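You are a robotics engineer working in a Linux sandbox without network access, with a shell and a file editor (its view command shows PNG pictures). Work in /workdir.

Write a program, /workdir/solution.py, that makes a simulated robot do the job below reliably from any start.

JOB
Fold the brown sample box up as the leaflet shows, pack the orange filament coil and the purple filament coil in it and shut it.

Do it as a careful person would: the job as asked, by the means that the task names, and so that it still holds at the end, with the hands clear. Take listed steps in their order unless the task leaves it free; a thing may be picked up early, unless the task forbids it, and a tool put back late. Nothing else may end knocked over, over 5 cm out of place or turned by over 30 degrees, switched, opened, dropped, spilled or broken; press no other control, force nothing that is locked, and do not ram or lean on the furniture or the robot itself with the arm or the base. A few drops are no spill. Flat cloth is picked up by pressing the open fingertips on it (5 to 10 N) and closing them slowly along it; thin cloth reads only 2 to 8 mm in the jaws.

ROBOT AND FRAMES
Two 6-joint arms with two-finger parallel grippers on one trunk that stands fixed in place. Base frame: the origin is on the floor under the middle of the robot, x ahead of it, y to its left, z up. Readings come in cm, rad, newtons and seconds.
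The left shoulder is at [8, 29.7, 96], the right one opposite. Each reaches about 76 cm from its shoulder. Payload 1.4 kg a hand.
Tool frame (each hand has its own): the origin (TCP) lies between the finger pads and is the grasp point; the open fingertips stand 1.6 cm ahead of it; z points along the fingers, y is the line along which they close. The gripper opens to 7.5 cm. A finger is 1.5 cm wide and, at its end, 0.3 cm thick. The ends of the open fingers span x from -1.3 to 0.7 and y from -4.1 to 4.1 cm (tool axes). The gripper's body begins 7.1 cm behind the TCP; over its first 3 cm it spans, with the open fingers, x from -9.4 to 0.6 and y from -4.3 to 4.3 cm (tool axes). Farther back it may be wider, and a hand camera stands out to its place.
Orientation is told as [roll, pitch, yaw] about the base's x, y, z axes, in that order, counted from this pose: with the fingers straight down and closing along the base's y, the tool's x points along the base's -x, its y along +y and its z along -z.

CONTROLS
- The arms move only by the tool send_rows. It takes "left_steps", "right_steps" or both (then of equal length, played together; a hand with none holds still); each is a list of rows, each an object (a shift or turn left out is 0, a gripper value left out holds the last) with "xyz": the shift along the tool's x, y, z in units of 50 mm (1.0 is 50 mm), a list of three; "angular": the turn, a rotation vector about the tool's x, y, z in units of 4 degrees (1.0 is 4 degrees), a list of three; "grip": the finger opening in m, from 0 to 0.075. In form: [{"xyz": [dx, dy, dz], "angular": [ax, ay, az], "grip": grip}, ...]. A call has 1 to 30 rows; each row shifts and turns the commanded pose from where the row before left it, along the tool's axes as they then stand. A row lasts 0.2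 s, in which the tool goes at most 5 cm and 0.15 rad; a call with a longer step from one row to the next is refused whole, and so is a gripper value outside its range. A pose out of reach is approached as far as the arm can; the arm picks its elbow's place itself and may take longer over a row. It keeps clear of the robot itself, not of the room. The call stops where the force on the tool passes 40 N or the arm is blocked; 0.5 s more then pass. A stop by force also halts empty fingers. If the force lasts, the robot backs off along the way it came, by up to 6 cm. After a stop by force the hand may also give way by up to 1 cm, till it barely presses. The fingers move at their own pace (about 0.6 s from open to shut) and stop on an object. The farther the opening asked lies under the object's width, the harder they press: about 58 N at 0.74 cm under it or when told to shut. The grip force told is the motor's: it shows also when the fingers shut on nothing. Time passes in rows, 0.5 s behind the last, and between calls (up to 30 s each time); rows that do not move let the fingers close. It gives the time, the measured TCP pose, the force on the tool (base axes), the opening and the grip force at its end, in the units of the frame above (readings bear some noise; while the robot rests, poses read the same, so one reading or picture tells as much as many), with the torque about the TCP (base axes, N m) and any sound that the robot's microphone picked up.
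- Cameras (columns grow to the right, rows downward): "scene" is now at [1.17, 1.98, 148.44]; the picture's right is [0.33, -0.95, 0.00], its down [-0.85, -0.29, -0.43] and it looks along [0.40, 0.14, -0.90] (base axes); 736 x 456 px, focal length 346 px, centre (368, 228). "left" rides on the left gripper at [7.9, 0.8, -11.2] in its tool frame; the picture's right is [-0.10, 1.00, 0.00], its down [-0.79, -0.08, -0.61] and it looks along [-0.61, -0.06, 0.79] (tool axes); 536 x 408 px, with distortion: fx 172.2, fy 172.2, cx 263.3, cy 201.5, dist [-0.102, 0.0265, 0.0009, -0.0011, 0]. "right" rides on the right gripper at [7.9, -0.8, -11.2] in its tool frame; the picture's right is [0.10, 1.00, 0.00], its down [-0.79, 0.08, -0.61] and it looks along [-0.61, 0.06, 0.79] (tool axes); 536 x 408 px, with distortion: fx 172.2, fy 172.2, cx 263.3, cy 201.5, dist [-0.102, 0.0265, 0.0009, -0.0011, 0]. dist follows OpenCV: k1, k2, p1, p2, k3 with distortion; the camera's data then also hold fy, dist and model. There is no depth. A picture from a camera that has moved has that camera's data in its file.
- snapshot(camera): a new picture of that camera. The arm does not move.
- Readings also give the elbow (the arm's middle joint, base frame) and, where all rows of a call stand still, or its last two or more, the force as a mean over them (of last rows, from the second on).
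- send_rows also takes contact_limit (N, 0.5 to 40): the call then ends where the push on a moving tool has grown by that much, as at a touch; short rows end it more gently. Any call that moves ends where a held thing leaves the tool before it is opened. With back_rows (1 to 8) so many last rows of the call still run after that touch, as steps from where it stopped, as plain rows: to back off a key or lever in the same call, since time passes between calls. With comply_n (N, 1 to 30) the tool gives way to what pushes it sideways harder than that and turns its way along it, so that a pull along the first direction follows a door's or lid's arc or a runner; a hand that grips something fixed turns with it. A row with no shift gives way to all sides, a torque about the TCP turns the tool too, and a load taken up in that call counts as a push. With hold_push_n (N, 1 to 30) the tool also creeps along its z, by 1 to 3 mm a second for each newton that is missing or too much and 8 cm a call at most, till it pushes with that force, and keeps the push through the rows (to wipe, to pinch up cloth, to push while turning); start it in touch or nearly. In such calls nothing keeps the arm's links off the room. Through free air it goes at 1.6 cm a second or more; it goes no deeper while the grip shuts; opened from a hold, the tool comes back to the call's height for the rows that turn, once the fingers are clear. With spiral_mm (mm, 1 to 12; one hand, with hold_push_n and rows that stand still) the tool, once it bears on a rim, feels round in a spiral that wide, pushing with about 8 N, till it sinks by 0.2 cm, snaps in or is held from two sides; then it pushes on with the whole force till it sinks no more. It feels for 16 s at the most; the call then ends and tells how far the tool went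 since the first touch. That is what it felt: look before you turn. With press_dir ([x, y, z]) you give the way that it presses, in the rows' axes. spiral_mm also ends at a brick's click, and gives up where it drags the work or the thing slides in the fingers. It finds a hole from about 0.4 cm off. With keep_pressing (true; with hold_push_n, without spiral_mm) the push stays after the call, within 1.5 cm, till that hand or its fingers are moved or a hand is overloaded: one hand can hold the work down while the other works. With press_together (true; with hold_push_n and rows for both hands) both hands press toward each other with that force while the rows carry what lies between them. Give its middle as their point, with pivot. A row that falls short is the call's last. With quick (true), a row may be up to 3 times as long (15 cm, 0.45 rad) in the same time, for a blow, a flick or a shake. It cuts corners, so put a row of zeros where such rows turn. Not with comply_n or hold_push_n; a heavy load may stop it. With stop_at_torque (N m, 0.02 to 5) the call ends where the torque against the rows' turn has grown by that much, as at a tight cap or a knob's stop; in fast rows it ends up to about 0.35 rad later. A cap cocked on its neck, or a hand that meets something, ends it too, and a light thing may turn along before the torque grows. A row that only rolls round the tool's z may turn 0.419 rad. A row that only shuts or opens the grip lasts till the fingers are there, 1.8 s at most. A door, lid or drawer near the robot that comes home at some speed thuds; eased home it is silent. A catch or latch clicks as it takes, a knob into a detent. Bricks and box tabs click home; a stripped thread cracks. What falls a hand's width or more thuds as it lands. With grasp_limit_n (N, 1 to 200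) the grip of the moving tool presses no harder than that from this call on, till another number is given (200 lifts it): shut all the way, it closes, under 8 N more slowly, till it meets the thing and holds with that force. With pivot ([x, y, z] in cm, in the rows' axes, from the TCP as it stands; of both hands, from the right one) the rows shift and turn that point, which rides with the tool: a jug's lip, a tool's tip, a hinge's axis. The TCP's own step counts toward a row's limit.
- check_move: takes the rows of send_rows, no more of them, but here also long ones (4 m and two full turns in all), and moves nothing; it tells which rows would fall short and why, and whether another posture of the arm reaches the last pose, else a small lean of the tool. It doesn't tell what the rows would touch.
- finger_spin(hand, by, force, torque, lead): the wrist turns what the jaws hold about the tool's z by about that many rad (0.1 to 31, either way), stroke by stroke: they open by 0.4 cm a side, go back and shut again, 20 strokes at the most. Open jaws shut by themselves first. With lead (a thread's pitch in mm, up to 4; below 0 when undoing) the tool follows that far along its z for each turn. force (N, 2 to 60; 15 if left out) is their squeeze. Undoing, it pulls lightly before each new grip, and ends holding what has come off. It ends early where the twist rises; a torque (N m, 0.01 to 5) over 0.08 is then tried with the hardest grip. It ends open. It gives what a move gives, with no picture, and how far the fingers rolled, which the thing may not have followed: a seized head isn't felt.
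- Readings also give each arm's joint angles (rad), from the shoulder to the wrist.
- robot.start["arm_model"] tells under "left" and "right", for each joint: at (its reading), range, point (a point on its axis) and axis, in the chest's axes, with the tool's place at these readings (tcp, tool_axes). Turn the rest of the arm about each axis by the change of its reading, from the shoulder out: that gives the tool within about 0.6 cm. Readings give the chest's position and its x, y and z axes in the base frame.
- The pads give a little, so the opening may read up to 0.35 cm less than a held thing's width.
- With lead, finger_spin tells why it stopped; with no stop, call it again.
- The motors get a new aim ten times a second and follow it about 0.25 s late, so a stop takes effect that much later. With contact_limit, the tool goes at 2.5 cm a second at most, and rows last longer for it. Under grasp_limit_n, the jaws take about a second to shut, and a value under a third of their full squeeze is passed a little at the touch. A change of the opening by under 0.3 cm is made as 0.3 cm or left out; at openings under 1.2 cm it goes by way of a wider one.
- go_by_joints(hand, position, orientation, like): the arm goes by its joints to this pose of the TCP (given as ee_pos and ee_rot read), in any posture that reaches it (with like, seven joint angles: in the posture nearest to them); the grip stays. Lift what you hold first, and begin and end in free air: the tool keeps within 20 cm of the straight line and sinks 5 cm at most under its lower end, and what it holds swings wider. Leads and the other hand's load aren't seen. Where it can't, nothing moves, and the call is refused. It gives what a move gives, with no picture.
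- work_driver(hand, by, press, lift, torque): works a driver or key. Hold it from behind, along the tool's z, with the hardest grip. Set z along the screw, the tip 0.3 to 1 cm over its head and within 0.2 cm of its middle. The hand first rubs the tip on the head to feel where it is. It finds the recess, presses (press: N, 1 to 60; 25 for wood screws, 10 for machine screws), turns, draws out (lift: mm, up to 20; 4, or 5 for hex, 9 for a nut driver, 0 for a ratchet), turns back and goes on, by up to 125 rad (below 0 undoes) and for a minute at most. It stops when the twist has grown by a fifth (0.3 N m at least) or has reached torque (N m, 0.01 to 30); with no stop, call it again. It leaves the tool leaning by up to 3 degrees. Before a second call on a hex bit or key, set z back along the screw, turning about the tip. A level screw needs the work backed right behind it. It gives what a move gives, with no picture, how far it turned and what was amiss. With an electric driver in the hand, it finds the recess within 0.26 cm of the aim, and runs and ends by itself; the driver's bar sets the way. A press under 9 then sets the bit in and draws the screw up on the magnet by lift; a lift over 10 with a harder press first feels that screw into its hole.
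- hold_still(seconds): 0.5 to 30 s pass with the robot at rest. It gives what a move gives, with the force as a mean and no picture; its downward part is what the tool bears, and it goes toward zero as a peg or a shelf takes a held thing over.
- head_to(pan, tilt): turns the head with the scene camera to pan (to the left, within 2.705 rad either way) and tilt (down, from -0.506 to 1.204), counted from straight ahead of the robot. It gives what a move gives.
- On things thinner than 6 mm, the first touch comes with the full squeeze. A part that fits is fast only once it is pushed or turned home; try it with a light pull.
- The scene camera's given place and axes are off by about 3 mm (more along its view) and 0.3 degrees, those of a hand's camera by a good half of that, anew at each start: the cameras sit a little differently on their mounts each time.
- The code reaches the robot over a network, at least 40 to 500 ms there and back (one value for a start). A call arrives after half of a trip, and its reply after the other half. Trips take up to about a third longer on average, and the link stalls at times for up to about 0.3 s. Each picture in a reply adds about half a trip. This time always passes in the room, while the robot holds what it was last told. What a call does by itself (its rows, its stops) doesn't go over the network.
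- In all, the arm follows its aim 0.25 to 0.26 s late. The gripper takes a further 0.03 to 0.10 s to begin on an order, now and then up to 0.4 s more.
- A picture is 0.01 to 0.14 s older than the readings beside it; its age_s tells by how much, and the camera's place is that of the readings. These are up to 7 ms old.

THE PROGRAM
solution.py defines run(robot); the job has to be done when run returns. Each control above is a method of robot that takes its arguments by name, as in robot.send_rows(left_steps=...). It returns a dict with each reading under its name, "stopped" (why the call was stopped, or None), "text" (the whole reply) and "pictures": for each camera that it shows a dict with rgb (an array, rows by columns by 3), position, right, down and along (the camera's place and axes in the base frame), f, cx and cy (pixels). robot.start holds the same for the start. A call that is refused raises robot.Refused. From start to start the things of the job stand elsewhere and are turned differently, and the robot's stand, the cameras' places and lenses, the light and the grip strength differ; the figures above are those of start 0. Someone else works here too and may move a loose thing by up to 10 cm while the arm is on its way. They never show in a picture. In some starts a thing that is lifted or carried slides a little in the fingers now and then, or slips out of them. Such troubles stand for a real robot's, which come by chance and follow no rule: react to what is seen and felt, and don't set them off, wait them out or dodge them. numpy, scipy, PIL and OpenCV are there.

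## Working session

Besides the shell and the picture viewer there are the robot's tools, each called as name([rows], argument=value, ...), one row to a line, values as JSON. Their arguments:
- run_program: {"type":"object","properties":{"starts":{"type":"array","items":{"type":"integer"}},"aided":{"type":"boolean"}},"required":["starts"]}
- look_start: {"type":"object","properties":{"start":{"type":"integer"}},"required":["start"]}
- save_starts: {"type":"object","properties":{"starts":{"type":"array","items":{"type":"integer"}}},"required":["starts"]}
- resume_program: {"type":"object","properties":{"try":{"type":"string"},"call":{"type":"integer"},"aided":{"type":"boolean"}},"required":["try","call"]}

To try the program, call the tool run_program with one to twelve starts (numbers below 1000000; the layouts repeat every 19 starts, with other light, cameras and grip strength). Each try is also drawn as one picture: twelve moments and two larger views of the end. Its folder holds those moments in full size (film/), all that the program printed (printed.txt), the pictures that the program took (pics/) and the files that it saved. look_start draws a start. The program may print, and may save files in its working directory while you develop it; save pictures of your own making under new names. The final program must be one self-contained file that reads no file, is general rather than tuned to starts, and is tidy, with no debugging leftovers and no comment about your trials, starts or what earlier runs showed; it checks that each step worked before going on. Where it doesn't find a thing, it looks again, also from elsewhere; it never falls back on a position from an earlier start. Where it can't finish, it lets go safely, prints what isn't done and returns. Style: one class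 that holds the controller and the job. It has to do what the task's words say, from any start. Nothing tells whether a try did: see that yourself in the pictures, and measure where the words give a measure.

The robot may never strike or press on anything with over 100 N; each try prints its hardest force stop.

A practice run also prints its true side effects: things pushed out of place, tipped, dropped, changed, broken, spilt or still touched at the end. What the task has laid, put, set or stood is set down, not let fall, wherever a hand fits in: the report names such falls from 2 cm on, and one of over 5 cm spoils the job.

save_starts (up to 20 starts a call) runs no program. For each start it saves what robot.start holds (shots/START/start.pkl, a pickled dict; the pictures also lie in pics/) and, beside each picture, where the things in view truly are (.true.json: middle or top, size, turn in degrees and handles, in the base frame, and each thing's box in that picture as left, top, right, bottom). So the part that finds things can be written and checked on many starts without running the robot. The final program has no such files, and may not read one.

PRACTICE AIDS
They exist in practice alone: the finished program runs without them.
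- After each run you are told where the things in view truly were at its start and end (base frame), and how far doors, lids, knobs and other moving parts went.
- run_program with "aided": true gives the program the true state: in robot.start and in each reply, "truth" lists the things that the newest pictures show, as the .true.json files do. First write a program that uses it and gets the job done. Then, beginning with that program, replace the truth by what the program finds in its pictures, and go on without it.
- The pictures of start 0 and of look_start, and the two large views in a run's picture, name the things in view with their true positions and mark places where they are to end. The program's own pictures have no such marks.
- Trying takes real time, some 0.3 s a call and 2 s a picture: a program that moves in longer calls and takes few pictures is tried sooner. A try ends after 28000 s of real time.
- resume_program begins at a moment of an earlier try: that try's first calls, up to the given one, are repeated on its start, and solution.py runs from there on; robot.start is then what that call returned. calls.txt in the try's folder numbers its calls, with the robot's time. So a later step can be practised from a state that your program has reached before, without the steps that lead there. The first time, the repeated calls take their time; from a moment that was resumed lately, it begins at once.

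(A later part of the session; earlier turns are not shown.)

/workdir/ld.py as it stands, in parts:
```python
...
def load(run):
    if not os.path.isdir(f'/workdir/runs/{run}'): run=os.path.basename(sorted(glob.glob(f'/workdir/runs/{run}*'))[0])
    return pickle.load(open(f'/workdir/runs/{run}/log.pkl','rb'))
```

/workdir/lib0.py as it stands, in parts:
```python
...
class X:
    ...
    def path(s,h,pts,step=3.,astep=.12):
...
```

```bash
cd /workdir; cat src/b_ctrl.py
```

```text
class BoxPacker:
    def __init__(self, robot):
        self.robot = robot
        self.now = robot.start
        self.arms = {hand: arm_of(robot.start, hand) for hand in HANDS}
        self.state = np.zeros(SIZE)
        spread = np.zeros(SIZE)
        for hand in HANDS:
            spread[ERRORS[hand]] = [0.025, 0.025, 0.025, 0.05, 0.05, 0.05, 0.5, 0.5, 0.3, 0.12, 0.12, 0.12]
        spread[HEAD] = [0.25, 0.25, 0.35, 0.004, 0.004, 0.004]
        self.cov = np.diag(spread ** 2)
        self.sent = {hand: self.read_pose(hand) for hand in HANDS}
        self.aim = {hand: self.joints(hand) for hand in HANDS}
        self.lead = {hand: np.zeros(6) for hand in HANDS}
        self.grip = {hand: 7.5 for hand in HANDS}
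        self.push = {hand: np.zeros(3) for hand in HANDS}
        self.bias = {hand: np.zeros(6) for hand in HANDS}
        self.unsure = {hand: False for hand in HANDS}

    # ---- arms ----

    def joints(self, hand):
        return np.array(self.now[hand + "_joint angles"])[JOINTS]

    def read_pose(self, hand):
        return (np.array(self.now[hand + "_ee_pos"], float),
                Rotation.from_euler("xyz", self.now[hand + "_ee_rot"]).as_matrix() @ DOWN)

    def true_chain(self, hand, joints, state=None):
        """forward() for these readings, with the arm's estimated errors."""
        errors = (self.state if state is None else state)[ERRORS[hand]]
        tcp, tool, points, axes = forward(self.arms[hand], joints + errors[:6] + sag(self.arms[hand], joints))
        return tcp + errors[6:9], tool, points + errors[6:9], axes

    def pose(self, hand):
        return self.true_chain(hand, self.joints(hand))[:2]

    def aimed(self, hand):
        return self.true_chain(hand, self.aim[hand])[:2]

    def solve(self, hand, position, rotation, joints=None):
        """The readings at which the tool truly has this pose, and by how much it is missed."""
        arm, errors = self.arms[hand], self.state[ERRORS[hand]]
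        joints = self.aim[hand] if joints is None else joints
        offset = errors[:6] + sag(arm, joints)
        low, high = arm.limits[:, 0] + 0.05, arm.limits[:, 1] - 0.05
        low[2] = 0.42
        joints, miss = inverse(arm, position - errors[6:9], rotation, joints + offset, low + offset, high + offset)
        return joints - offset, miss

    def plan(self, hand, waypoints, usual):
        """The rows along straight lines through the waypoints."""
        (position, rotation), joints = self.aimed(hand), self.aim[hand]
        grip, push, rows = self.grip[hand], self.push[hand], []
        for goal in waypoints:
            twist = rotvec(goal.rotation @ rotation.T)
            goal_grip = grip if goal.grip is None else goal.grip
            step = goal.step or usual
            count = int(max(1, np.ceil(max(np.linalg.norm(goal.position - position) / step,
                                           np.linalg.norm(twist) / min(0.11, 0.07 * step),
                                           np.linalg.norm(goal.push - push) / 4, abs(goal_grip - grip) / 2.0))))
            count = 1 if step > 50 else count
            for part in np.arange(1, count + 1) / count:
                joints, miss = self.solve(hand, position + part * (goal.position - position),
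                                          turn(part * twist) @ rotation, joints)
                rows.append(Row(joints, grip + part * (goal_grip - grip), push + part * (goal.push - push), goal.aside, miss))
            position, rotation, grip, push = goal.position, goal.rotation, goal_grip, goal.push
        return rows

    def command(self, hand, row):
        """The pose to command for a row: the soft joints are led by their friction and by the wanted push."""
        arm = self.arms[hand]
        tcp, tool, points, axes = forward(arm, row.joints)
        bias = row.push @ jacobian(tcp + tool @ [0, row.aside, TIP], points, axes)[:3] / JOINT_STIFFNESS
        self.lead[hand] = np.clip(self.lead[hand] + (row.joints + bias - self.aim[hand] - self.bias[hand]) / 0.008, -1, 1)
        self.aim[hand], self.bias[hand], self.grip[hand], self.push[hand] = row.joints, bias, row.grip, row.push
        joints = np.clip(row.joints + bias + self.lead[hand] * JOINT_FRICTION, *(arm.limits + [0.01, -0.01]).T)
        return forward(arm, joints)[:2]

    def play(self, plans, **options):
        """Send the rows; tells whether all of them ran."""
        sends = {hand: [] for hand in plans}
        history = []
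        for index in range(max(map(len, plans.values()))):
            goals = {}
            for hand, rows in plans.items():
                position, rotation = self.command(hand, rows[min(index, len(rows) - 1)])
                goals[hand] = (position - self.sent[hand][0], rotvec(self.sent[hand][1].T @ rotation))
            count = int(max(max(np.linalg.norm(shift) / 4.9, np.linalg.norm(twist) / 0.147)
                            for shift, twist in goals.values()) / (3 if options.get("quick") else 1)) + 1
            for _ in range(count):
                for hand, (shift, twist) in goals.items():
                    position, rotation = self.sent[hand]
                    sends[hand].append({"xyz": (shift @ rotation / count / 5).tolist(),
                                        "angular": (np.degrees(twist) / count / 4).tolist(),
                                        "grip": float(np.clip(self.grip[hand] / 100, 0, 0.075))})
                    self.sent[hand] = (position + shift / count, rotation @ turn(twist / count))
                history.append(dict(self.sent))
        for first in range(0, len(history), 30):
            self.now = self.robot.send_rows(**{hand + "_steps": rows[first:first + 30] for hand, rows in sends.items()},
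                                            **options)
            short = re.search(r"as far as the arm can: rows? (\d+)", self.now["text"])
            if short or self.now["stopped"]:
                for hand in plans:
                    self.sent[hand] = self.read_pose(hand) if self.now["stopped"] else history[first + int(short[1]) - 1][hand]
                    self.aim[hand], self.unsure[hand] = self.joints(hand), True
                    self.lead[hand], self.bias[hand], self.push[hand] = np.zeros(6), np.zeros(6), np.zeros(3)
                return False
        return True

    def anchor(self, hand):
        """In free air: command the present pose anew, so that the commanded pose is known again."""
        position, rotation = self.read_pose(hand)
        self.now = self.robot.go_by_joints(hand=hand, position=position.tolist(), orientation=self.now[hand + "_ee_rot"],
                                           like=self.now[hand + "_joint angles"])
        self.sent[hand], self.aim[hand], self.unsure[hand] = (position, rotation), self.joints(hand), False
        self.lead[hand], self.bias[hand], self.push[hand] = np.zeros(6), np.zeros(6), np.zeros(3)

    def move(self, step=2.5, left=None, right=None, **options):
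        return self.play({hand: self.plan(hand, points, step) for hand, points in zip(HANDS, (left, right)) if points},
                         **options)

    def swing(self, **goals):
        """Go through free air by the joints."""
        plans, ends = {}, {}
        for hand, goal in goals.items():
            ends[hand] = self.solve(hand, goal.position, goal.rotation)
        count = int(max(np.abs(joints - self.aim[hand]).max() for hand, (joints, _) in ends.items()) / 0.08) + 2
        for hand, (joints, miss) in ends.items():
            grip = self.grip[hand] if goals[hand].grip is None else goals[hand].grip
            plans[hand] = [Row(self.aim[hand] + part * (joints - self.aim[hand]), grip, np.zeros(3), 0.0, miss)
                           for part in np.arange(1, count + 1) / count]
        return self.play(plans)

    # ---- the box frame ----

    def point(self, u, v, w):
        return yawed(self.state[2]) @ [u, v, w] + [self.state[0], self.state[1], TABLE]

    def local(self, point):
        return (point - self.point(0, 0, 0)) @ yawed(self.state[2])

    def at(self, tip, rotation, grip=None, aside=0.0, push=(0, 0, 0), step=None):
        """The waypoint that puts the fingertips (or a point aside of them along the tool's y) at a place on the box."""
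        rotation = yawed(self.state[2]) @ rotation
        return Waypoint(self.point(*tip) - rotation @ [0, aside, TIP], rotation, grip, yawed(self.state[2]) @ push,
                        aside, step)

    def tip(self, hand, aside=0.0):
        position, rotation = self.pose(hand)
        return self.local(position + rotation @ [0, aside, TIP])

    def fold(self, name):
        return self.state[FOLDS.start + NAMES.index(name)]

    def expect(self, name, angle, spread):
        index = FOLDS.start + NAMES.index(name)
        self.cov[index, :] = self.cov[:, index] = 0
        self.state[index], self.cov[index, index] = angle, spread ** 2

    def loosen(self, shift, yaw):
        self.cov[BOX, BOX] += np.diag([shift, shift, yaw]) ** 2

    # ---- seeing ----

    def picture(self, name):
        return camera_of(self.robot.snapshot(camera=name)["pictures"][name])

    def corrected(self, name, camera, state):
        """The camera where it truly is by this state, and how its shift and turn depend on the state.

        Six more entries behind the state hold what the arm's errors do not explain in this one picture."""
        slope = np.hstack([np.zeros((6, SIZE)), np.eye(6)])
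        position, axes = camera.position, camera.axes
        if name in HANDS:
            read_tcp, read_tool = forward(self.arms[name], self.joints(name))[:2]
            tcp, tool, points, joint_axes = self.true_chain(name, self.joints(name), state)
            position = tcp + tool @ ((position - read_tcp) @ read_tool + state[ERRORS[name]][9:])
            axes = tool @ read_tool.T @ axes
            slope[:, ERRORS[name]] = np.hstack([jacobian(position, points, joint_axes),
                                                np.vstack([np.hstack([np.eye(3), tool]), np.zeros((3, 6))])])
        else:
            position, axes = position + state[HEAD][:3], turn(state[HEAD][3:]) @ axes
            slope[:, HEAD] = np.eye(6)
        moved = {"position": position + state[SIZE:SIZE + 3], "axes": turn(state[SIZE + 3:]) @ axes}
        return SimpleNamespace(**{**vars(camera), **moved}), slope

    def track(self, name, camera):
        """Fit the box's edges to a picture and update the estimate; gives the share of edges that were found."""
        features = colour_features(camera.rgb)
        prior = np.r_[self.state, np.zeros(6)]
        cov = np.diag(np.r_[np.zeros(SIZE), np.repeat([0.12, 0.006] if name in HANDS else [0.02, 0.0003], 3) ** 2] + 1e-8)
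        cov[:SIZE, :SIZE] += self.cov
        information = np.linalg.inv(cov)
        state = prior.copy()
        spreads = np.sqrt(np.diag(cov)[FOLDS])

        def look(reach, panels=None):
            view, slope = self.corrected(name, camera, state)
            edges = edge_profiles(view, features, state, reach, panels)
            if edges is not None:
                edges.slope = edges.by_camera @ slope
                edges.slope[:, :FOLDS.stop] += edges.by_state
            return edges

        sure = ~(CARRIED & (spreads > 4)).any(1)
        edges = look(1, sure)
        if edges is not None:
            rigid = cov.copy()
            rigid[FOLDS, :] = rigid[:, FOLDS] = 0
            doubt = np.sqrt(np.percentile(np.einsum("ni,ij,nj->n", edges.slope, rigid, edges.slope), 75))
            if doubt > 2:
                state += self.best_guess(look(min(int(3 * doubt) + 3, 45), sure), rigid)
        for index in np.flatnonzero(spreads > 4):
            sure = ~(CARRIED & (spreads > 4) & (np.arange(len(NAMES)) > index)).any(1)
            angles = state[FOLDS.start + index] + np.arange(-3 * spreads[index], 3.01 * spreads[index], 2.5)
            scores = []
            for angle in angles[angles > -4]:
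                state[FOLDS.start + index] = angle
                edges = look(2, CARRIED[:, index] & sure)
                found = 0 if edges is None else (np.minimum(edges.response.max(1), 0.7) - 0.3)[edges.response.any(1)].sum()
                scores.append(found - 0.15 * ((angle - prior[FOLDS.start + index]) / spreads[index]) ** 2)
            state[FOLDS.start + index] = angles[angles > -4][np.argmax(scores)]
        for reach in (8, 5, 4, 3, 3):
            edges = look(reach)
            if edges is None:
                return 0.0
            response = np.maximum(edges.response - 0.12 - (reach > 5) * np.median(edges.response, 1, keepdims=True), 0)
            step = np.zeros(len(state))
            for width in reach / np.array([2, 2, 3]):
                expected = edges.slope @ step
                peak = (response * np.exp(-(edges.offsets - expected[:, None]) ** 2 / (2 * max(width, 1.5) ** 2))).argmax(1)
                near = response ** 4 * (np.abs(edges.offsets - edges.offsets[peak][:, None]) < 1.6)
                offset = near @ edges.offsets / (near.sum(1) + 1e-12)
                weight = np.minimum(response[np.arange(len(peak)), peak] / 0.2, 1)
                weight = weight / (1 + ((offset - expected) / max(width / 2, 0.7)) ** 2)
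                total = edges.slope.T @ (edges.slope * weight[:, None]) / 4 + information
                step = np.linalg.solve(total, edges.slope.T @ (weight * offset) / 4 - information @ (state - prior))
            state += step
        counted = edges.response.any(1)
        self.found = dict(zip(NAMES, np.bincount(edges.panel, weight > 0.4, len(NAMES))))
        self.fit = (self.corrected(name, camera, state)[0], state, edges, offset, weight)
        share = (weight > 0.4).sum() / (counted.sum() + 20)
        if share > 0.4:
            self.state, self.cov = state[:SIZE], np.linalg.inv(total)[:SIZE, :SIZE]
        return share

    @staticmethod
    def best_guess(edges, cov):
        """The step within a wide uncertainty that lays most edges on something like them."""
        random = np.random.default_rng(0)
        values, vectors = np.linalg.eigh(cov)
        root = vectors * np.sqrt(np.maximum(values, 0))
        _, strengths, directions = np.linalg.svd(edges.slope @ root, full_matrices=False)
        basis = root @ directions[:6].T
        slope = edges.slope @ basis
        strengths = np.maximum(strengths[:basis.shape[1]] / np.sqrt(len(slope)), 1e-3)
        response = np.maximum(np.minimum(edges.response, 0.7) - np.median(edges.response, 1, keepdims=True), 0)
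        guesses = random.normal(size=(6000, basis.shape[1])) * 1.3
        for blur, keep in ((4, 150), (3, 60), (2, 20), (1, 5), (0.7, 1)):
            smooth = cv2.GaussianBlur(response, (0, 0), sigmaX=2 * blur, sigmaY=1e-3) * np.sqrt(blur + 1)
            index = np.rint((guesses @ slope.T - edges.offsets[0]) * 2).astype(int).clip(0, len(edges.offsets) - 1)
            score = smooth[np.arange(len(slope)), index].sum(1) - 0.3 * (guesses ** 2).sum(1)
            best = guesses[np.argsort(-score)[:keep]]
            guesses = np.repeat(best, 3000 // keep, 0)
            guesses = np.vstack([best, guesses + random.normal(size=guesses.shape) * np.minimum(0.5 * blur / strengths, 0.5)])
        return basis @ best[0]

    def see(self, name):
        return self.track(name, self.picture(name))
```

```bash
cd /workdir; cat src/c_job.py src/dev.py exp.py build.sh tr.sh
```

```text
    def look(self, camera="left"):
        return self.see(camera)

    # ---- raising a panel from the table ----

    def angle(self, name):
        return self.fold(name) + (self.fold("top") if name == "inner" else 0)

    def expect_angle(self, name, angle, spread):
        if name == "inner":
            angle, spread = angle / 2, spread / 2
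            self.expect("top", angle, 3)
        self.expect(name, angle, spread)

    def jaws(self, name, inner, roll, gap, grip=None, press=0.0, step=None, even=False):
        """The jaws across a crease: the inner fingertip so far out and up from it, the outer one raised by roll."""
        crease = CREASES[name]
        outward = np.append(polar(1, crease.bearing), 0)
        aside = -np.sign(lean(crease.yaw)[:, 1] @ outward) * gap / 2
        point = self.at(np.append(crease.place, inner[1]) + inner[0] * outward, lean(crease.yaw, crease.bearing, roll),
                        gap if grip is None else grip, aside, (0, 0, -press), step)
        return point._replace(aside=0.0) if even else point

    def most_roll(self, name, inner, gap):
        joints = self.aim["left"]
        for roll in range(15, CREASES[name].roll + 1, 5):
            joints, miss = self.solve("left", *self.jaws(name, inner, roll + 2, gap)[:2], joints)
            if miss > 0.3:
                return max(roll - 5, 15)
        return roll

    def pry(self, name):
        """Pinch the panel between its crease and its edge and roll the hand, until it stays up a little."""
        width = CREASES[name].width
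        for _ in range(8):
            out, up = polar(width, self.angle(name))
            if self.angle(name) > 19:
                return
            behind = min(1.0, 6.8 - out)
            gap, most = out + 0.7 + behind, self.most_roll(name, (0, CARD), out)
            path = [self.jaws(name, (-behind, 1.4 + up), -2.3, gap), self.jaws(name, (-behind, CARD), -2.3, gap, step=0.7),
                    self.jaws(name, (-behind, CARD), -2.3, gap, press=16, even=True)]
            path += 3 * [self.jaws(name, (-0.1, CARD), -2.3, out + 0.1, press=16, even=True, step=99)]
            path += [self.jaws(name, (-0.1, CARD), roll, out + 0.1, out - (0.25 if roll < 20 else 0.55), 16, 99)
                     for roll in np.r_[steps(-2.3, 16, 3.2), steps(16, most, 5)]]
            self.move(left=path)
            self.tips('rolled')
            self.move(left=[self.jaws(name, (-0.3, 0.6), most, 7.5), self.jaws(name, (-0.5, 4), 0.7 * most, 7.5),
                            self.jaws(name, (-1, 5.5), -2, 7.5)])
            if self.unsure["left"]:
                self.anchor("left")
            self.expect_angle(name, self.angle(name) + 10, 8)
            self.loosen(0.3, 0.7)
            self.look()
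        raise Stuck(f"the {name} panel does not come off the table")

    def clamp(self, name):
        """Shut the jaws on the raised panel's edge, which stands it upright; gives the fingertips' height."""
        width, start = CREASES[name].width, self.angle(name)
        out, up = polar(width, start)
        depth = min(up - 0.5, 2.0)
        path = [self.jaws(name, (out - 6.2, up + 1.5), 0, 7), self.jaws(name, (out - 6.2, up - depth), 0, 7, step=1)]
        for angle in np.arange(start, 89, 8):
            edge, gap = polar(width, angle), depth / np.tan(np.radians(angle)) + CARD
            gap = min(gap, out + CARD)
            path.append(self.jaws(name, (edge[0] + 0.15 - gap, edge[1] - depth), 0, gap, press=2, step=99))
        path.append(self.jaws(name, (-0.15, width - depth), 0, CARD, 0, 2))
        self.move(left=path)
        return width - depth

    def bend(self, name, radius, angle, seconds):
        """From the clamp: lay the panel over, one fingertip on it and the other holding the box down, and let it set."""
        def face(angle, side):
            return polar(radius, angle) + polar(side * CARD / 2, angle - 90) + [0, CARD / 2 + (name == "inner") * 0.3]

        def pressing(angle, press):
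            inner = np.array([-CREASES[name].width - 1.9, CARD])
            span = face(angle, 1) - inner
            return self.jaws(name, inner, np.degrees(np.arctan2(span[1], span[0])), np.hypot(*span), press=press,
                             step=99, even=True)

        radius -= CARD / 2
        most = self.most_roll(name, face(125, -1), CARD)
        self.move(left=[self.jaws(name, face(90 + roll, -1), roll, CARD, 0, 3, 99) for roll in steps(0, most, 5)])
        self.tips('clamp rolled')
        self.move(left=[pressing(90 + most, 12)._replace(step=1.5)])
        self.tips('anchored')
        self.move(left=[pressing(a, 15) for a in steps(90 + most, angle, 6)])
        self.tips('pressed')
        self.now = self.robot.hold_still(seconds=seconds)
        rest = 0.6 * angle - 3
        out, up = polar(CREASES[name].width, rest)
        self.move(left=[pressing(a, 12) for a in steps(angle, max(rest, 100), 10)]
                  + [self.jaws(name, (out - 5.5, up - 1.5), 8, 7.5), self.jaws(name, (out - 4.5, up + 2), 0, 7.5)])
        self.expect_angle(name, rest, 5)
        self.loosen(1.0, 2)
        self.look()

    def carry(self, hand, place):
        """Slide the box, which that hand holds, to this x, y and yaw."""
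        tip, rotation = self.local(self.aimed(hand)[0]), yawed(-self.state[2]) @ self.aimed(hand)[1]
        self.state[BOX] = place
        self.move(1.5, **{hand: [self.at(tip + rotation[:, 2] * TIP, rotation)]})
        self.loosen(0.5, 1.5)

    def raise_panel(self, name, angle, seconds, place=None):
        self.swing(left=self.jaws(name, (-1, 9), -2, 7.5))
        self.move(left=[self.jaws(name, (-1, 4), -2, 7.5)])
        self.look()
        self.pry(name)
        radius = self.clamp(name)
        if place is not None:
            self.carry("left", place)
        self.bend(name, radius, angle, seconds)
        self.move(left=[self.jaws(name, (-3, 9), 0, 7.5)])


# ================= development harness =================
import pickle, time, sys, os, traceback
np.set_printoptions(precision=2, suppress=True, linewidth=220)
TN={'front wall':'front','wall top':'top','inner wall':'inner','back wall':'back','lid':'lid','lid flap':'flap','left side':('side',-1),'right side':('side',1),'left lid wing':('wing',-1),'right lid wing':('wing',1),'left back ear':('ear',-1,1),'right back ear':('ear',1,1),'left front ear':('ear',-1,-1),'right front ear':('ear',1,-1)}
def short(n):
    if isinstance(n,str): return n
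    return {'side':'S','wing':'W','ear':'E'}[n[0]]+'nf'[n[1]>0]+('FB'[n[2]>0] if len(n)>2 else '')
def vec(v,n=1): return '('+','.join('0' if abs(x)<.5*10.**-n else f'{x:.{n}f}' for x in v)+')'
def true_box(truth):
    now={t['name']:t for t in truth}
    if 'brown sample box' not in now: return None
    b=now['brown sample box']; c=np.array(b['centre']); num=0
    for nm,p in(('lid',None),('front wall',(0,-8.15)),('back wall',(0,8.15)),('left side',(-7.65,0)),('right side',(7.65,0))):
        t=now.get('brown sample box '+nm)
        if t and p: d=np.array(t['pivot'])-c; num+=complex(d[0],d[1])*complex(p[0],-p[1])
    yaw=np.degrees(np.angle(num)) if abs(num)>100 else b['yaw']
    return np.array([c[0],c[1],yaw]),b['tilt'],c[2]
RESUME=None
START=int((re.findall(r'start(\d+)',os.getcwd()) or [0])[-1])
class Spy:
    def __init__(s,robot,dev): s._r=robot; s._d=dev; s.start=robot.start; s.Refused=robot.Refused
    def __getattr__(s,name):
        def call(**kw):
            d=s._d
            if name=='snapshot': d.mark()
            r=getattr(s._r,name)(**kw); d.got(name,kw,r); return r
        return call
class Dev(BoxPacker):
    verbose=True; use_truth=False
    def __init__(s,robot):
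        s.log=[]; s.T={}; s.tb=None; s.n=0; s.out=open('trace.txt','w',buffering=1); s.fits=[]; s.seen_now=set()
        spy=Spy(robot,s)
        if RESUME:
            log=pickle.load(open(f'/workdir/runs/{RESUME[0]}/log.pkl','rb')); spy.start={**log[0]['reply'],**robot.start}; spy.start['chest position']=log[0]['reply']['chest position']
        BoxPacker.__init__(s,spy); s.got('start',{},spy.start); s.n=0
        if RESUME: s.restore(log,RESUME[1]); s.p('RESUMED',RESUME,'ee diff',[vec(np.subtract(robot.start[h+'_ee_pos'],s.now[h+'_ee_pos']),2) for h in HANDS if h+'_ee_pos' in robot.start]); s.got('start',{},robot.start)
    def mark(s): pass
    def got(s,name,kw,r):
        if name not in('snapshot','check_move','start'): s.n+=1
        elif name=='snapshot': s.n+=1
        s.log.append(dict(call=name,n=s.n,kw=kw,reply=r,state=s.state.copy(),cov=s.cov.copy(),aim=dict(s.aim),sent=dict(s.sent),lead=dict(s.lead),grip=dict(s.grip),push=dict(s.push),bias=dict(s.bias),extra={k:pickle.loads(pickle.dumps(getattr(s,k))) for k in getattr(s,'KEEP',()) if hasattr(s,k)}))
        if 'truth' in r:
            s.seen_now=set()
            for t in r['truth']:
                k=TN.get(t['name'][17:],t['name']); s.T[k]=t; s.seen_now.add(k)
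            s.tb=true_box(r['truth']) or s.tb
        for l in r.get('text','').split('\n'):
            if l and not l.startswith(('left_','right_','left joints','right joints','clock','chest','head','taken','stops so far')): s.p('   TEXT',l.replace('out of reach, approached as far as the arm can','OOR').replace('the commanded pose is now the measured one','CMD=MEAS')[:260])
    def p(s,*a): print(*a,file=s.out)
    def truth_text(s):
        if s.tb is None: return ''
        return ' '.join(f"{short(k)}={s.T[k]['now']:.0f}{'' if k in s.seen_now else '?'}" for k in NAMES if k in s.T and abs(s.T[k]['now'])>2.5)+f" | box{vec(s.tb[0])}"+(f" tilt{s.tb[1]}" if s.tb[1] else '')
    def play(s,plans,**kw):
        miss=max(r.miss for rows in plans.values() for r in rows)
        ok=BoxPacker.play(s,plans,**kw)
        t=f"#{s.n} t={s.now['clock']:.0f} "
        for h in plans:
            p,R=s.aimed(h); F=np.array(s.now[h+'_contact_force'])@yawed(s.state[2]); a=plans[h][-1].aside; q=s.local(p+R@[0,a,TIP])
            t+=f"{h[0].upper()}{vec(q)} d{vec(s.tip(h,a)-q)} F{vec(F,0)} g{s.now[h+'_finger_gap']:.1f} "
        s.p(t+(f'MISS {miss:.1f} ' if miss>.3 else '')+s.truth_text()); return ok
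    def track(s,name,cam,*a,**k):
        t0=time.process_time(); before=s.state.copy(); s.fit=None; sh=BoxPacker.track(s,name,cam,*a,**k)
        s.p(f"#{s.n} see {name} share {sh:.2f} ({time.process_time()-t0:.1f}s) est",' '.join(f"{short(k)}={a:.0f}" for k,a in zip(NAMES,s.state[FOLDS]) if abs(a)>1.5),vec(s.state[:3]),'TRUE',s.truth_text())
        if s.fit is not None: cv2.imwrite(f'fit_{s.n:03d}_{name}.jpg',draw_fit(s.fit),[1,92])
        return sh
    def take_truth(s,folds=True):
        s.state[BOX]=s.tb[0]; s.cov[BOX,:]=0; s.cov[:,BOX]=0; s.cov[BOX,BOX]=np.diag([.05,.05,.3])**2
        for k in NAMES:
            if folds and k in s.seen_now: s.expect(k,s.T[k]['now'],.5)
    def look(s,*a,**k):
        r=BoxPacker.look(s,*a,**k)
        if s.use_truth: s.take_truth()
        return r
    def tips(s,tag,hand='left'):
        g=s.now[hand+'_finger_gap']; sh=s.local(np.array([*s.tb[0][:2],74])); s.p('     ',tag,vec(s.tip(hand,-g/2)-sh),vec(s.tip(hand,g/2)-sh),'grip',s.now[hand+'_grip_force'])
    def restore(s,log,n):
        i=max(i for i,e in enumerate(log) if e['n']==n); e=log[min(i+1,len(log)-1)]
        s.arms=log[0]['arms']; s.state,s.cov=e['state'],e['cov']; e=log[i]; s.aim,s.sent,s.lead,s.grip,s.push,s.bias=e['aim'],e['sent'],e['lead'],e['grip'],e['push'],e['bias']
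        for k,v in e['extra'].items(): setattr(s,k,v)
        for e in log[:i+1]:
            if 'clock' in e['reply']: s.now=e['reply']
            for t in e['reply'].get('truth',[]): s.T[TN.get(t['name'][17:],t['name'])]=t
        s.n=n; s.log=[dict(e,reply={**e['reply'],'pictures':{}}) for e in log[:i+1]]; s.tb=true_box(list(s.T.values()))
    def save(s):
        s.log[0]['arms']=s.arms; pickle.dump(s.log,open('log.pkl','wb'))
def draw_fit(fit,sc=1.5):
    cam,state,e,off,w=fit
    im=cv2.resize(cam.rgb[...,::-1],None,fx=sc,fy=sc,interpolation=cv2.INTER_CUBIC)
    for p,n,o,k in zip(e.pixel,e.normal,off,w):
        cv2.circle(im,tuple(((p+.5)*sc).astype(int).tolist()),1,(0,255,0) if k>.4 else (0,0,255),-1)
    return im
def run(robot):
    d=Dev(robot)
    try: experiment(d)
    except Exception: d.p(traceback.format_exc()); print('EXCEPTION')
    finally: d.save()
def calib(d):
    d.take_truth()
    for k in range(2):
        d.swing(left=d.at((-3,12+3*k,10-4*k),lean(-10-40*k,-30,15+20*k),0))
        d.see('left')
def experiment(d):
    d.use_truth=True
    d.swing(right=d.at((-8,-45,22),lean(0),0)) if d.take_truth() is None else 0
    calib(d)
    for name,a,t,pl in ((('side',-1),146,4,(40,16,0)),(('side',1),146,4,None),('inner',180,6,None),('flap',175,6,None),(('wing',1),157,3,None),(('wing',-1),157,3,None)):
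        d.p('=====',name); d.raise_panel(name,a,t,pl); print(short(name),round(d.angle(name)),end=' ')
    d.see('scene')
#!/bin/sh
cd /workdir; cat src/a_head.py src/b_ctrl.py src/c_job.py src/dev.py exp.py > solution.py; python3 -m py_compile solution.py
#!/bin/sh
# tr.sh run from to : compact trace
sed -E 's/ [A-Za-z]+=-?[0-9]+\?//g; s/see (left|right|scene) share/see \1/; s/ \([0-9.]+s\) est/ est/; s/\(the readings are from after the stop\)//' /workdir/runs/$1*/trace.txt | sed -n "${2:-1},${3:-999}p" | cut -c1-${4:-170}
```

View /workdir/start0/pics/000_scene.png

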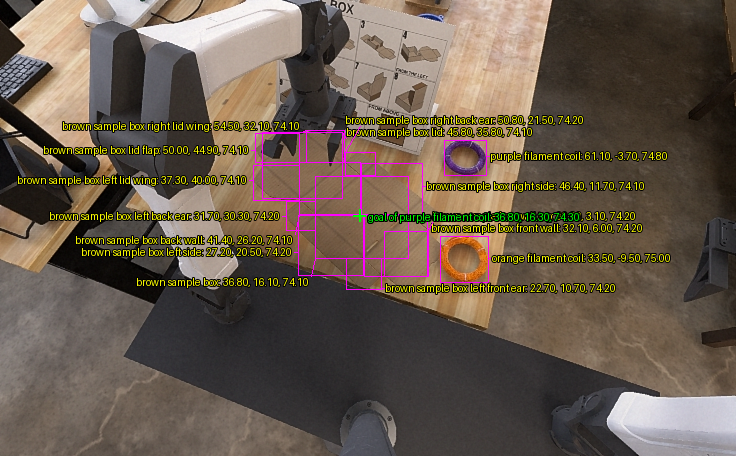

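```bash
cd /workdir; ls runs | tail -30; ls runs/014_start18 runs/014_start18/*/ | head -80; ./tr.sh 014_start18 1 60; ls v | tail -30; cat ld.py feas.py mont.py
```

```text
002_start0
003_start2
004_start12
004_start2
005_start3
006_start10
007_start18
008_start18
009_start18
010_start18
011_start12
011_start16
011_start18
012_start113
012_start18
012_start37
012_start56
012_start75
012_start94
013_start94
014_start18
014_start37
runs/014_start18:
calls.txt
film
film.png
fit_003_left.jpg
fit_005_left.jpg
fit_008_left.jpg
fit_011_left.jpg
fit_014_left.jpg
fit_017_left.jpg
fit_025_left.jpg
fit_029_left.jpg
fit_032_left.jpg
fit_035_left.jpg
fit_042_left.jpg
fit_046_left.jpg
fit_049_left.jpg
fit_052_left.jpg
fit_055_left.jpg
fit_062_left.jpg
fit_066_left.jpg
fit_069_left.jpg
fit_072_left.jpg
fit_075_left.jpg
fit_082_left.jpg
fit_086_left.jpg
fit_089_left.jpg
fit_092_left.jpg
fit_096_left.jpg
fit_103_left.jpg
fit_107_left.jpg
fit_111_left.jpg
fit_115_left.jpg
fit_119_left.jpg
fit_123_left.jpg
fit_127_left.jpg
fit_130_left.jpg
fit_133_left.jpg
fit_136_left.jpg
log.pkl
pics
printed.txt
solution.py
trace.txt

runs/014_start18/film/:
00_0s.png
01_26s.png
02_48s.png
03_68s.png
04_91s.png
05_112s.png
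06_149s.png
07_177s.png
08_208s.png
09_249s.png
10_293s.png
11_329s.png

runs/014_start18/pics/:
000_left.json
000_left.png
000_right.json
000_right.png
000_scene.json
000_scene.png
003_left.json
003_left.png
006_left.json
006_left.png
009_left.json
009_left.png
013_left.json
013_left.png
017_left.json
017_left.png
021_left.json
021_left.png
032_left.json
032_left.png
#1 t=2 R(-8.0,-45.0,22.0) d(-0.6,0.2,0) F(6,-2,2) g0.0  | box(40.6,9.7,4.5)
#2 t=5 L(-3.2,12.1,10.0) d(-0.4,-0.2,-0.1) F(4,-2,-1) g0.0  | box(40.6,9.7,4.5)
#3 see left 0.79 est  (40.6,9.7,4.5) TRUE  | box(40.6,9.7,4.5)
#4 t=8 L(-3.2,15.1,5.9) d(-0.2,-0.2,-0.1) F(4,-3,-2) g0.0  | box(40.6,9.7,4.5)
#5 see left 0.79 est  (40.6,9.7,4.5) TRUE  | box(40.6,9.7,4.5)
===== ('side', -1)
#6 t=12 L(-10.1,2.6,8.8) d(0.1,0.2,-0.2) F(-3,3,0) g7.5  | box(40.6,9.7,4.5)
#7 t=13 L(-6.6,3.0,4.0) d(-0.3,0.6,-0.5) F(0,0,2) g7.5  | box(40.6,9.7,4.5)
#8 see left 0.74 est  (40.6,9.7,4.5) TRUE  | box(40.6,9.7,4.5)
#9 t=18 L(-7.5,3.0,0.3) d(0,0.3,-0.2) F(-3,2,17) g5.2  | box(40.5,9.7,4.5)
      rolled (-11.6,3.2,3.6) (-7.6,3.2,0.3) grip 0.0
#10 t=21 L(-6.7,3.0,5.5) d(-0.4,0.3,-0.2) F(3,-2,-1) g7.5  | box(40.5,9.7,4.4)
#11 see left 0.66 est Sn=3 (40.5,9.7,4.7) TRUE  | box(40.5,9.7,4.4)
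#12 t=26 L(-7.5,3.0,0.3) d(0,0.2,-0.1) F(-4,2,18) g5.4 Sn=44 | box(40.3,9.7,4.4)
      rolled (-11.7,3.1,3.7) (-7.5,3.2,0.3) grip 8.5
#13 t=29 L(-6.7,3.0,5.5) d(-0.5,0.2,-0.2) F(3,-4,-1) g7.5 Sn=15 | box(40.3,9.7,4.2)
#14 see left 0.65 est Sn=15 (40.3,9.7,4.6) TRUE Sn=15 | box(40.3,9.7,4.2)
#15 t=35 L(-7.5,3.0,0.3) d(0,0.1,-0.2) F(-4,2,16) g5.3 Sn=58 | box(40.0,9.6,4.0)
      rolled (-11.4,3.2,3.6) (-7.4,3.2,0.3) grip 9.9
#16 t=38 L(-6.7,3.0,5.5) d(-0.3,0.3,-0.1) F(2,-2,-2) g7.5 Sn=25 | box(40.0,9.6,4.2)
#17 see left 0.62 est Sn=23 (40.2,9.6,4.5) TRUE Sn=25 | box(40.0,9.6,4.2)
#18 t=42 L(-7.5,3.0,3.9) d(-0.7,-0.1,-0.1) F(-5,3,3) g0.2 Sn=90 | box(39.4,9.3,2.9)
#19 t=44 L(-7.7,3.0,3.9) d(-0.3,0,-0.1) F(4,-3,-1) g0.2 Sn=89 | box(39.9,15.9,-0.2)
#20 t=46 L(-5.4,3.0,3.1) d(-0.2,-0.2,-0.1) F(-5,1,4) g0.2 Sn=124 | box(39.9,16.0,-0.2)
      clamp rolled (-5.6,2.8,3.1) (-5.5,2.8,3.0) grip 31.0
#21 t=48 L(-2.8,3.0,1.8) d(-1.7,-0.4,0.1) F(4,-5,17) g6.4 Sn=104 | box(40.1,15.9,0.4)
      anchored (-7.3,2.8,3.6) (-1.9,2.6,0.2) grip 0.1
#22 t=49 L(-2.3,3.0,1.3) d(-1.7,-0.5,0.1) F(2,-4,13) g5.0 Sn=114 | box(40.1,15.9,0.4)
      pressed (-6.4,2.6,2.6) (-1.9,2.7,0.3) grip 0.2
#24 t=56 L(-3.7,3.0,7.8) d(0,0.2,0.1) F(4,-1,0) g7.4 Sn=63 | box(40.0,16.0,0)
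#25 see left 0.54 est Sn=90 (40.0,16.1,0.3) TRUE Sn=63 | box(40.0,16.0,0)
#26 t=58 L(-4.7,3.0,9.0) d(-0.3,0.5,0.1) F(4,-2,-0) g7.4 Sn=63 | box(40.0,16.0,0)
===== ('side', 1)
#27 t=61 L(10.4,3.0,8.9) d(-0.4,0.1,0) F(-8,2,0) g7.4 Sn=63 | box(40.0,16.0,0)
#28 t=62 L(6.7,3.0,4.0) d(-0.3,0,-0.4) F(0,-0,2) g7.4 Sn=63 | box(40.0,16.0,0)
#29 see left 0.53 est Sn=63 (40.0,16.0,0.1) TRUE Sn=63 | box(40.0,16.0,0)
#30 t=68 L(7.5,3.0,0.3) d(-1.0,-0.5,-0.9) F(2,0,13) g5.1 Sn=62 | box(39.8,16.0,-0.4)
      rolled (7.0,2.5,-0.3) (10.8,2.5,3.2) grip 0.2
#31 t=72 L(6.7,3.0,5.5) d(0.6,-0.3,-0.1) F(-7,1,1) g7.5 Sn=62 | box(39.8,16.0,-0.4)
#32 see left 0.57 est Sn=63 (39.4,16.3,0) TRUE Sn=62 | box(39.8,16.0,-0.4)
#33 t=77 L(7.5,3.0,0.3) d(-1.2,-0.1,-0.8) F(1,-1,16) g5.4 Sn=62 Sf=50 | box(39.7,16.1,-0.5)
      rolled (6.6,2.8,-0.3) (10.6,2.7,3.3) grip 9.1
#34 t=81 L(6.7,3.0,5.5) d(0.5,-0.4,0) F(-6,2,1) g7.5 Sn=62 Sf=20 | box(39.7,16.1,-0.4)
#35 see left 0.53 est Sn=62 Sf=19 (39.3,16.2,-0.2) TRUE Sn=62 Sf=20 | box(39.7,16.1,-0.4)
#36 t=85 L(7.5,3.0,4.3) d(0,0,0) F(7,0,2) g0.6 Sn=62 Sf=58 | box(36.9,16.8,-1.3)
#37 t=88 L(4.6,3.0,3.0) d(0.9,0.4,1.7) F(-3,1,12) g0.8 Sn=62 Sf=79 | box(37.0,16.7,-0.5)
      clamp rolled (8.0,2.8,4.5) (8.5,2.8,5.1) grip 49.9
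#38 t=90 L(2.4,3.0,1.8) d(0.5,0.1,-0.2) F(3,1,7) g5.6 Sn=62 Sf=41 | box(36.2,16.3,-1.1)
      anchored (4.0,2.9,0.1) (8.8,3.0,3.0) grip 0.1
#39 t=91 L(2.1,3.0,1.5) d(0.4,0.1,-0.3) F(1,1,12) g4.8 Sn=62 Sf=41 | box(36.1,16.3,-1.1)
      pressed (4.0,2.9,0) (8.2,2.9,2.3) grip 0.1
#41 t=98 L(3.8,3.0,7.8) d(0.6,-0.3,0) F(-6,2,0) g7.5 Sn=61 Sf=34 | box(35.9,16.1,-1.6)
#42 see left 0.49 est Sn=62 Sf=77 (35.4,16.3,-1.6) TRUE Sn=61 Sf=34 | box(35.9,16.1,-1.6)
#43 t=100 L(4.7,3.0,9.0) d(0.1,-0.1,-0.3) F(6,-2,0) g7.5 Sn=61 Sf=34 | box(35.9,16.1,-1.6)
===== inner
#44 t=105 L(-2.0,-17.3,8.9) d(-0.1,0.7,0.2) F(-4,5,-1) g7.5 Sn=61 Sf=34 | box(35.9,16.1,-1.6)
#45 t=106 L(-2.0,-13.6,4.0) d(-0.2,0.6,-0.3) F(1,0,2) g7.5 Sn=61 Sf=34 | box(35.9,16.1,-1.6)
#46 see left 0.66 est Sn=61 Sf=34 (35.9,16.1,-1.5) TRUE Sn=61 Sf=34 | box(35.9,16.1,-1.6)
#47 t=112 L(-2.0,-14.4,0.3) d(0.2,0.3,0) F(3,-1,14) g5.2 top=4 inner=33 Sn=61 Sf=34 | box(35.9,16.2,-1.4)
      rolled (-1.8,-18.8,3.3) (-1.8,-14.5,0.4) grip 4.2
a.png
b.png
c.png
m0.png
m1.png
exec(open('/workdir/src/a_head.py').read()); exec(open('/workdir/src/b_ctrl.py').read()); exec(open('/workdir/src/c_job.py').read()); exec(open('/workdir/src/dev.py').read())
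import glob
def load(run):
    if not os.path.isdir(f'/workdir/runs/{run}'): run=os.path.basename(sorted(glob.glob(f'/workdir/runs/{run}*'))[0])
    return pickle.load(open(f'/workdir/runs/{run}/log.pkl','rb'))
exec(open('/workdir/ld.py').read())
class Fake:
    Refused=Exception
    def __init__(s,n=18): s.start=pickle.load(open(f'/workdir/shots/{n}/start.pkl','rb'))
def mk(n=18):
    b=BoxPacker(Fake(n)); return b
def miss(b,h,wp,j=None):
    j=np.array([0,.6,1.2,1.0,1.57,0]) if j is None else j
    return b.solve(h,wp.position,wp.rotation,j)
if __name__=='__main__':
    b=mk(); print(b.arms['left'].limits.T, b.aim)
    for h in HANDS:
      for yaw in (-90,90):
        print(h,yaw,'max tilt toward -x with tips at w=3; rows y, cols x=26..50')
        for y in (-10,0,10,20,30,45):
            row=[]
            for x in range(26,52,4):
                b.state[:3]=x,y,0; best=-9; j=b.aim[h]
                for t in range(0,80,5):
                    j,m=miss(b,h,b.at((0,0,3),lean(yaw,180,t)),j)
                    if m<.3: best=t
                row.append(best)
            print(y,row)
import sys,cv2,numpy as np
# mont.py out cols scale files...
out,cols,sc=sys.argv[1],int(sys.argv[2]),float(sys.argv[3])
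ims=[]
for f in sys.argv[4:]:
    im=cv2.imread(f)
    im=cv2.resize(im,None,fx=sc,fy=sc,interpolation=cv2.INTER_CUBIC if sc>1 else cv2.INTER_AREA)
    cv2.putText(im,f.split('/')[-1][:-4],(4,16),0,.55,(0,255,255),2); ims.append(im)
H=max(i.shape[0] for i in ims);W=max(i.shape[1] for i in ims)
ims=[cv2.copyMakeBorder(i,0,H-i.shape[0],0,W-i.shape[1],0) for i in ims]
while len(ims)%cols: ims.append(np.zeros_like(ims[0]))
cv2.imwrite(out,np.vstack([np.hstack(ims[i:i+cols]) for i in range(0,len(ims),cols)]))
```

View /workdir/runs/014_start18/film.png

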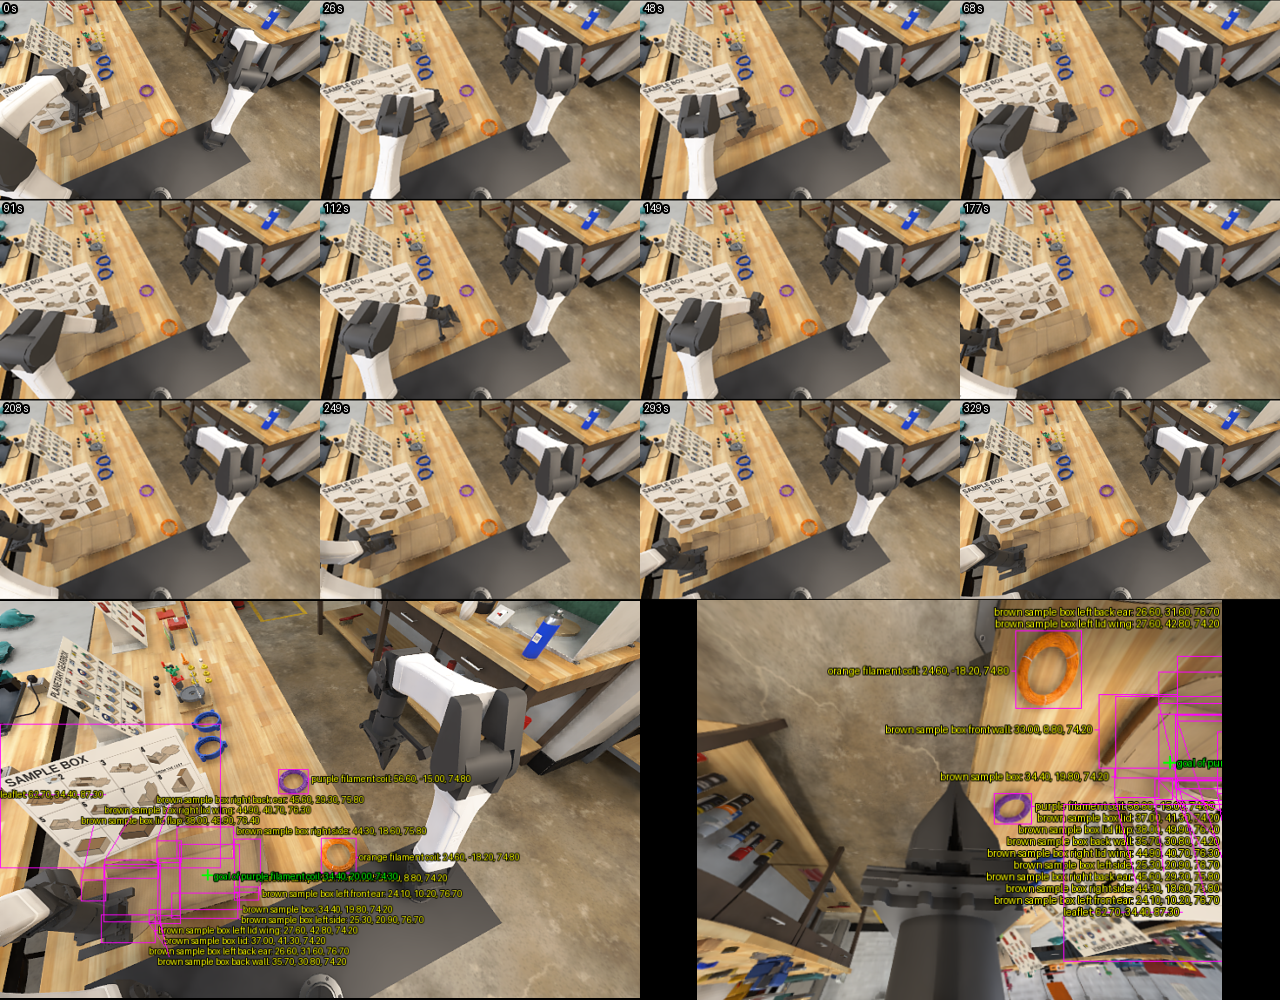

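```bash
cd /workdir; cat runs/014_start18/printed.txt | head -50; python3 - <<'E'
exec(open('/workdir/ld.py').read())
L=load('014_start18')
for t in L[0]['reply']['truth']: print(t)
E
```

```text
Sn 63 Sf 34 inner 58 flap 67 Wf 71 EXCEPTIONTraceback (most recent call last):
  File "<stdin>", line 1, in <module>
  File "<string>", line 1, in <module>
  File "<string>", line 2
    def look(self, camera="left"):
IndentationError: unexpected indent
```

```bash
cd /workdir; cat > ld.py <<'E'
exec(''.join(open('/workdir/src/'+f).read() for f in sorted(__import__('os').listdir('/workdir/src')) if f.endswith('.py')))
import glob
def load(run):
    if not os.path.isdir(f'/workdir/runs/{run}'): run=os.path.basename(sorted(glob.glob(f'/workdir/runs/{run}*'))[0])
    return pickle.load(open(f'/workdir/runs/{run}/log.pkl','rb'))
E
ls src; python3 - <<'E'
exec(open('/workdir/ld.py').read())
L=load('014_start18')
for t in L[0]['reply']['truth']: print(str(t)[:330])
E
```

```text
a_head.py
b_ctrl.py
c_job.py
dev.py
{'name': 'brown sample box', 'centre': [40.6, 9.7, 74.1], 'size': [15.3, 16.3, 0.3], 'yaw': 4.0, 'tilt': 0, 'foot_top_z': [74.0, 74.3]}
{'name': 'orange filament coil', 'centre': [24.6, -18.2, 74.8], 'size': [10.8, 10.8, 1.7], 'yaw': -127.0, 'tilt': 0, 'foot_top_z': [74.0, 75.7]}
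{'name': 'brown sample box inside', 'top': [40.6, 9.9, 74.3], 'size': [12.6, 12.6], 'yaw': 4.0}
{'name': 'purple filament coil', 'centre': [56.6, -15.0, 74.8], 'size': [10.8, 10.8, 1.7], 'yaw': 155.0, 'tilt': 0, 'foot_top_z': [74.0, 75.7]}
{'name': 'brown sample box back wall', 'centre': [39.8, 20.8, 74.1], 'moves': 'turns', 'axis': [1.0, 0.08, 0.0], 'pivot': [40.0, 17.9, 74.1], 'now': -0.0, 'shut_open': [90.0, 0.0]}
{'name': 'brown sample box left back ear', 'centre': [29.3, 19.6, 74.1], 'handles': [[30.2, 22.0, 74.1]], 'moves': 'turns', 'axis': [1.0, 0.08, 0.0], 'pivot': [29.4, 16.7, 74.1], 'now': 0.0, 'shut_open': [90.0, 0.0]}
{'name': 'brown sample box left side', 'centre': [30.1, 8.9, 74.1], 'moves': 'turns', 'axis': [-0.08, 1.0, 0.0], 'pivot': [33.0, 9.1, 74.1], 'now': -0.0, 'shut_open': [90.0, 0.0]}
{'name': 'brown sample box lid', 'centre': [38.9, 31.3, 74.1], 'moves': 'turns', 'axis': [1.0, 0.08, 0.0], 'pivot': [39.5, 23.6, 74.1], 'now': 0.0, 'shut_open': [90.0, 0.0]}
{'name': 'brown sample box left lid wing', 'centre': [29.5, 30.9, 74.1], 'handles': [[27.4, 32.2, 74.1]], 'moves': 'turns', 'axis': [-0.08, 1.0, 0.0], 'pivot': [31.8, 30.7, 74.1], 'now': 0.0, 'shut_open': [90.0, 0.0]}
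{'name': 'brown sample box right back ear', 'centre': [50.3, 21.3, 74.1], 'handles': [[49.7, 23.5, 74.1]], 'moves': 'turns', 'axis': [1.0, 0.08, 0.0], 'pivot': [50.6, 18.3, 74.1], 'now': 0.0, 'shut_open': [90.0, 0.0]}
{'name': 'brown sample box right side', 'centre': [51.2, 10.5, 74.1], 'moves': 'turns', 'axis': [0.08, -1.0, 0.0], 'pivot': [48.3, 10.3, 74.1], 'now': -0.0, 'shut_open': [90.0, 0.0]}
{'name': 'brown sample box front wall', 'centre': [41.5, -1.3, 74.1], 'moves': 'turns', 'axis': [-1.0, -0.08, 0.0], 'pivot': [41.3, 1.6, 74.1], 'now': -0.0, 'shut_open': [90.0, 0.0]}
{'name': 'brown sample box left front ear', 'centre': [31.0, -1.8, 74.1], 'handles': [[32.3, -4.0, 74.1]], 'moves': 'turns', 'axis': [-1.0, -0.08, 0.0], 'pivot': [30.6, 1.1, 74.1], 'now': -0.0, 'shut_open': [90.0, 0.0]}
{'name': 'brown sample box right lid wing', 'centre': [48.3, 32.4, 74.1], 'handles': [[50.2, 33.9, 74.1]], 'moves': 'turns', 'axis': [0.08, -1.0, 0.0], 'pivot': [46.1, 31.9, 74.1], 'now': 0.0, 'shut_open': [90.0, 0.0]}
{'name': 'brown sample box wall top', 'centre': [41.7, -4.5, 74.1], 'moves': 'turns', 'axis': [-1.0, -0.08, 0.0], 'pivot': [41.7, -4.2, 74.1], 'now': -0.0, 'shut_open': [90.0, 0.0]}
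{'name': 'brown sample box right front ear', 'centre': [52.0, -0.2, 74.1], 'handles': [[51.7, -2.5, 74.1]], 'moves': 'turns', 'axis': [-1.0, -0.08, 0.0], 'pivot': [51.8, 2.8, 74.1], 'now': -0.0, 'shut_open': [90.0, 0.0]}
```

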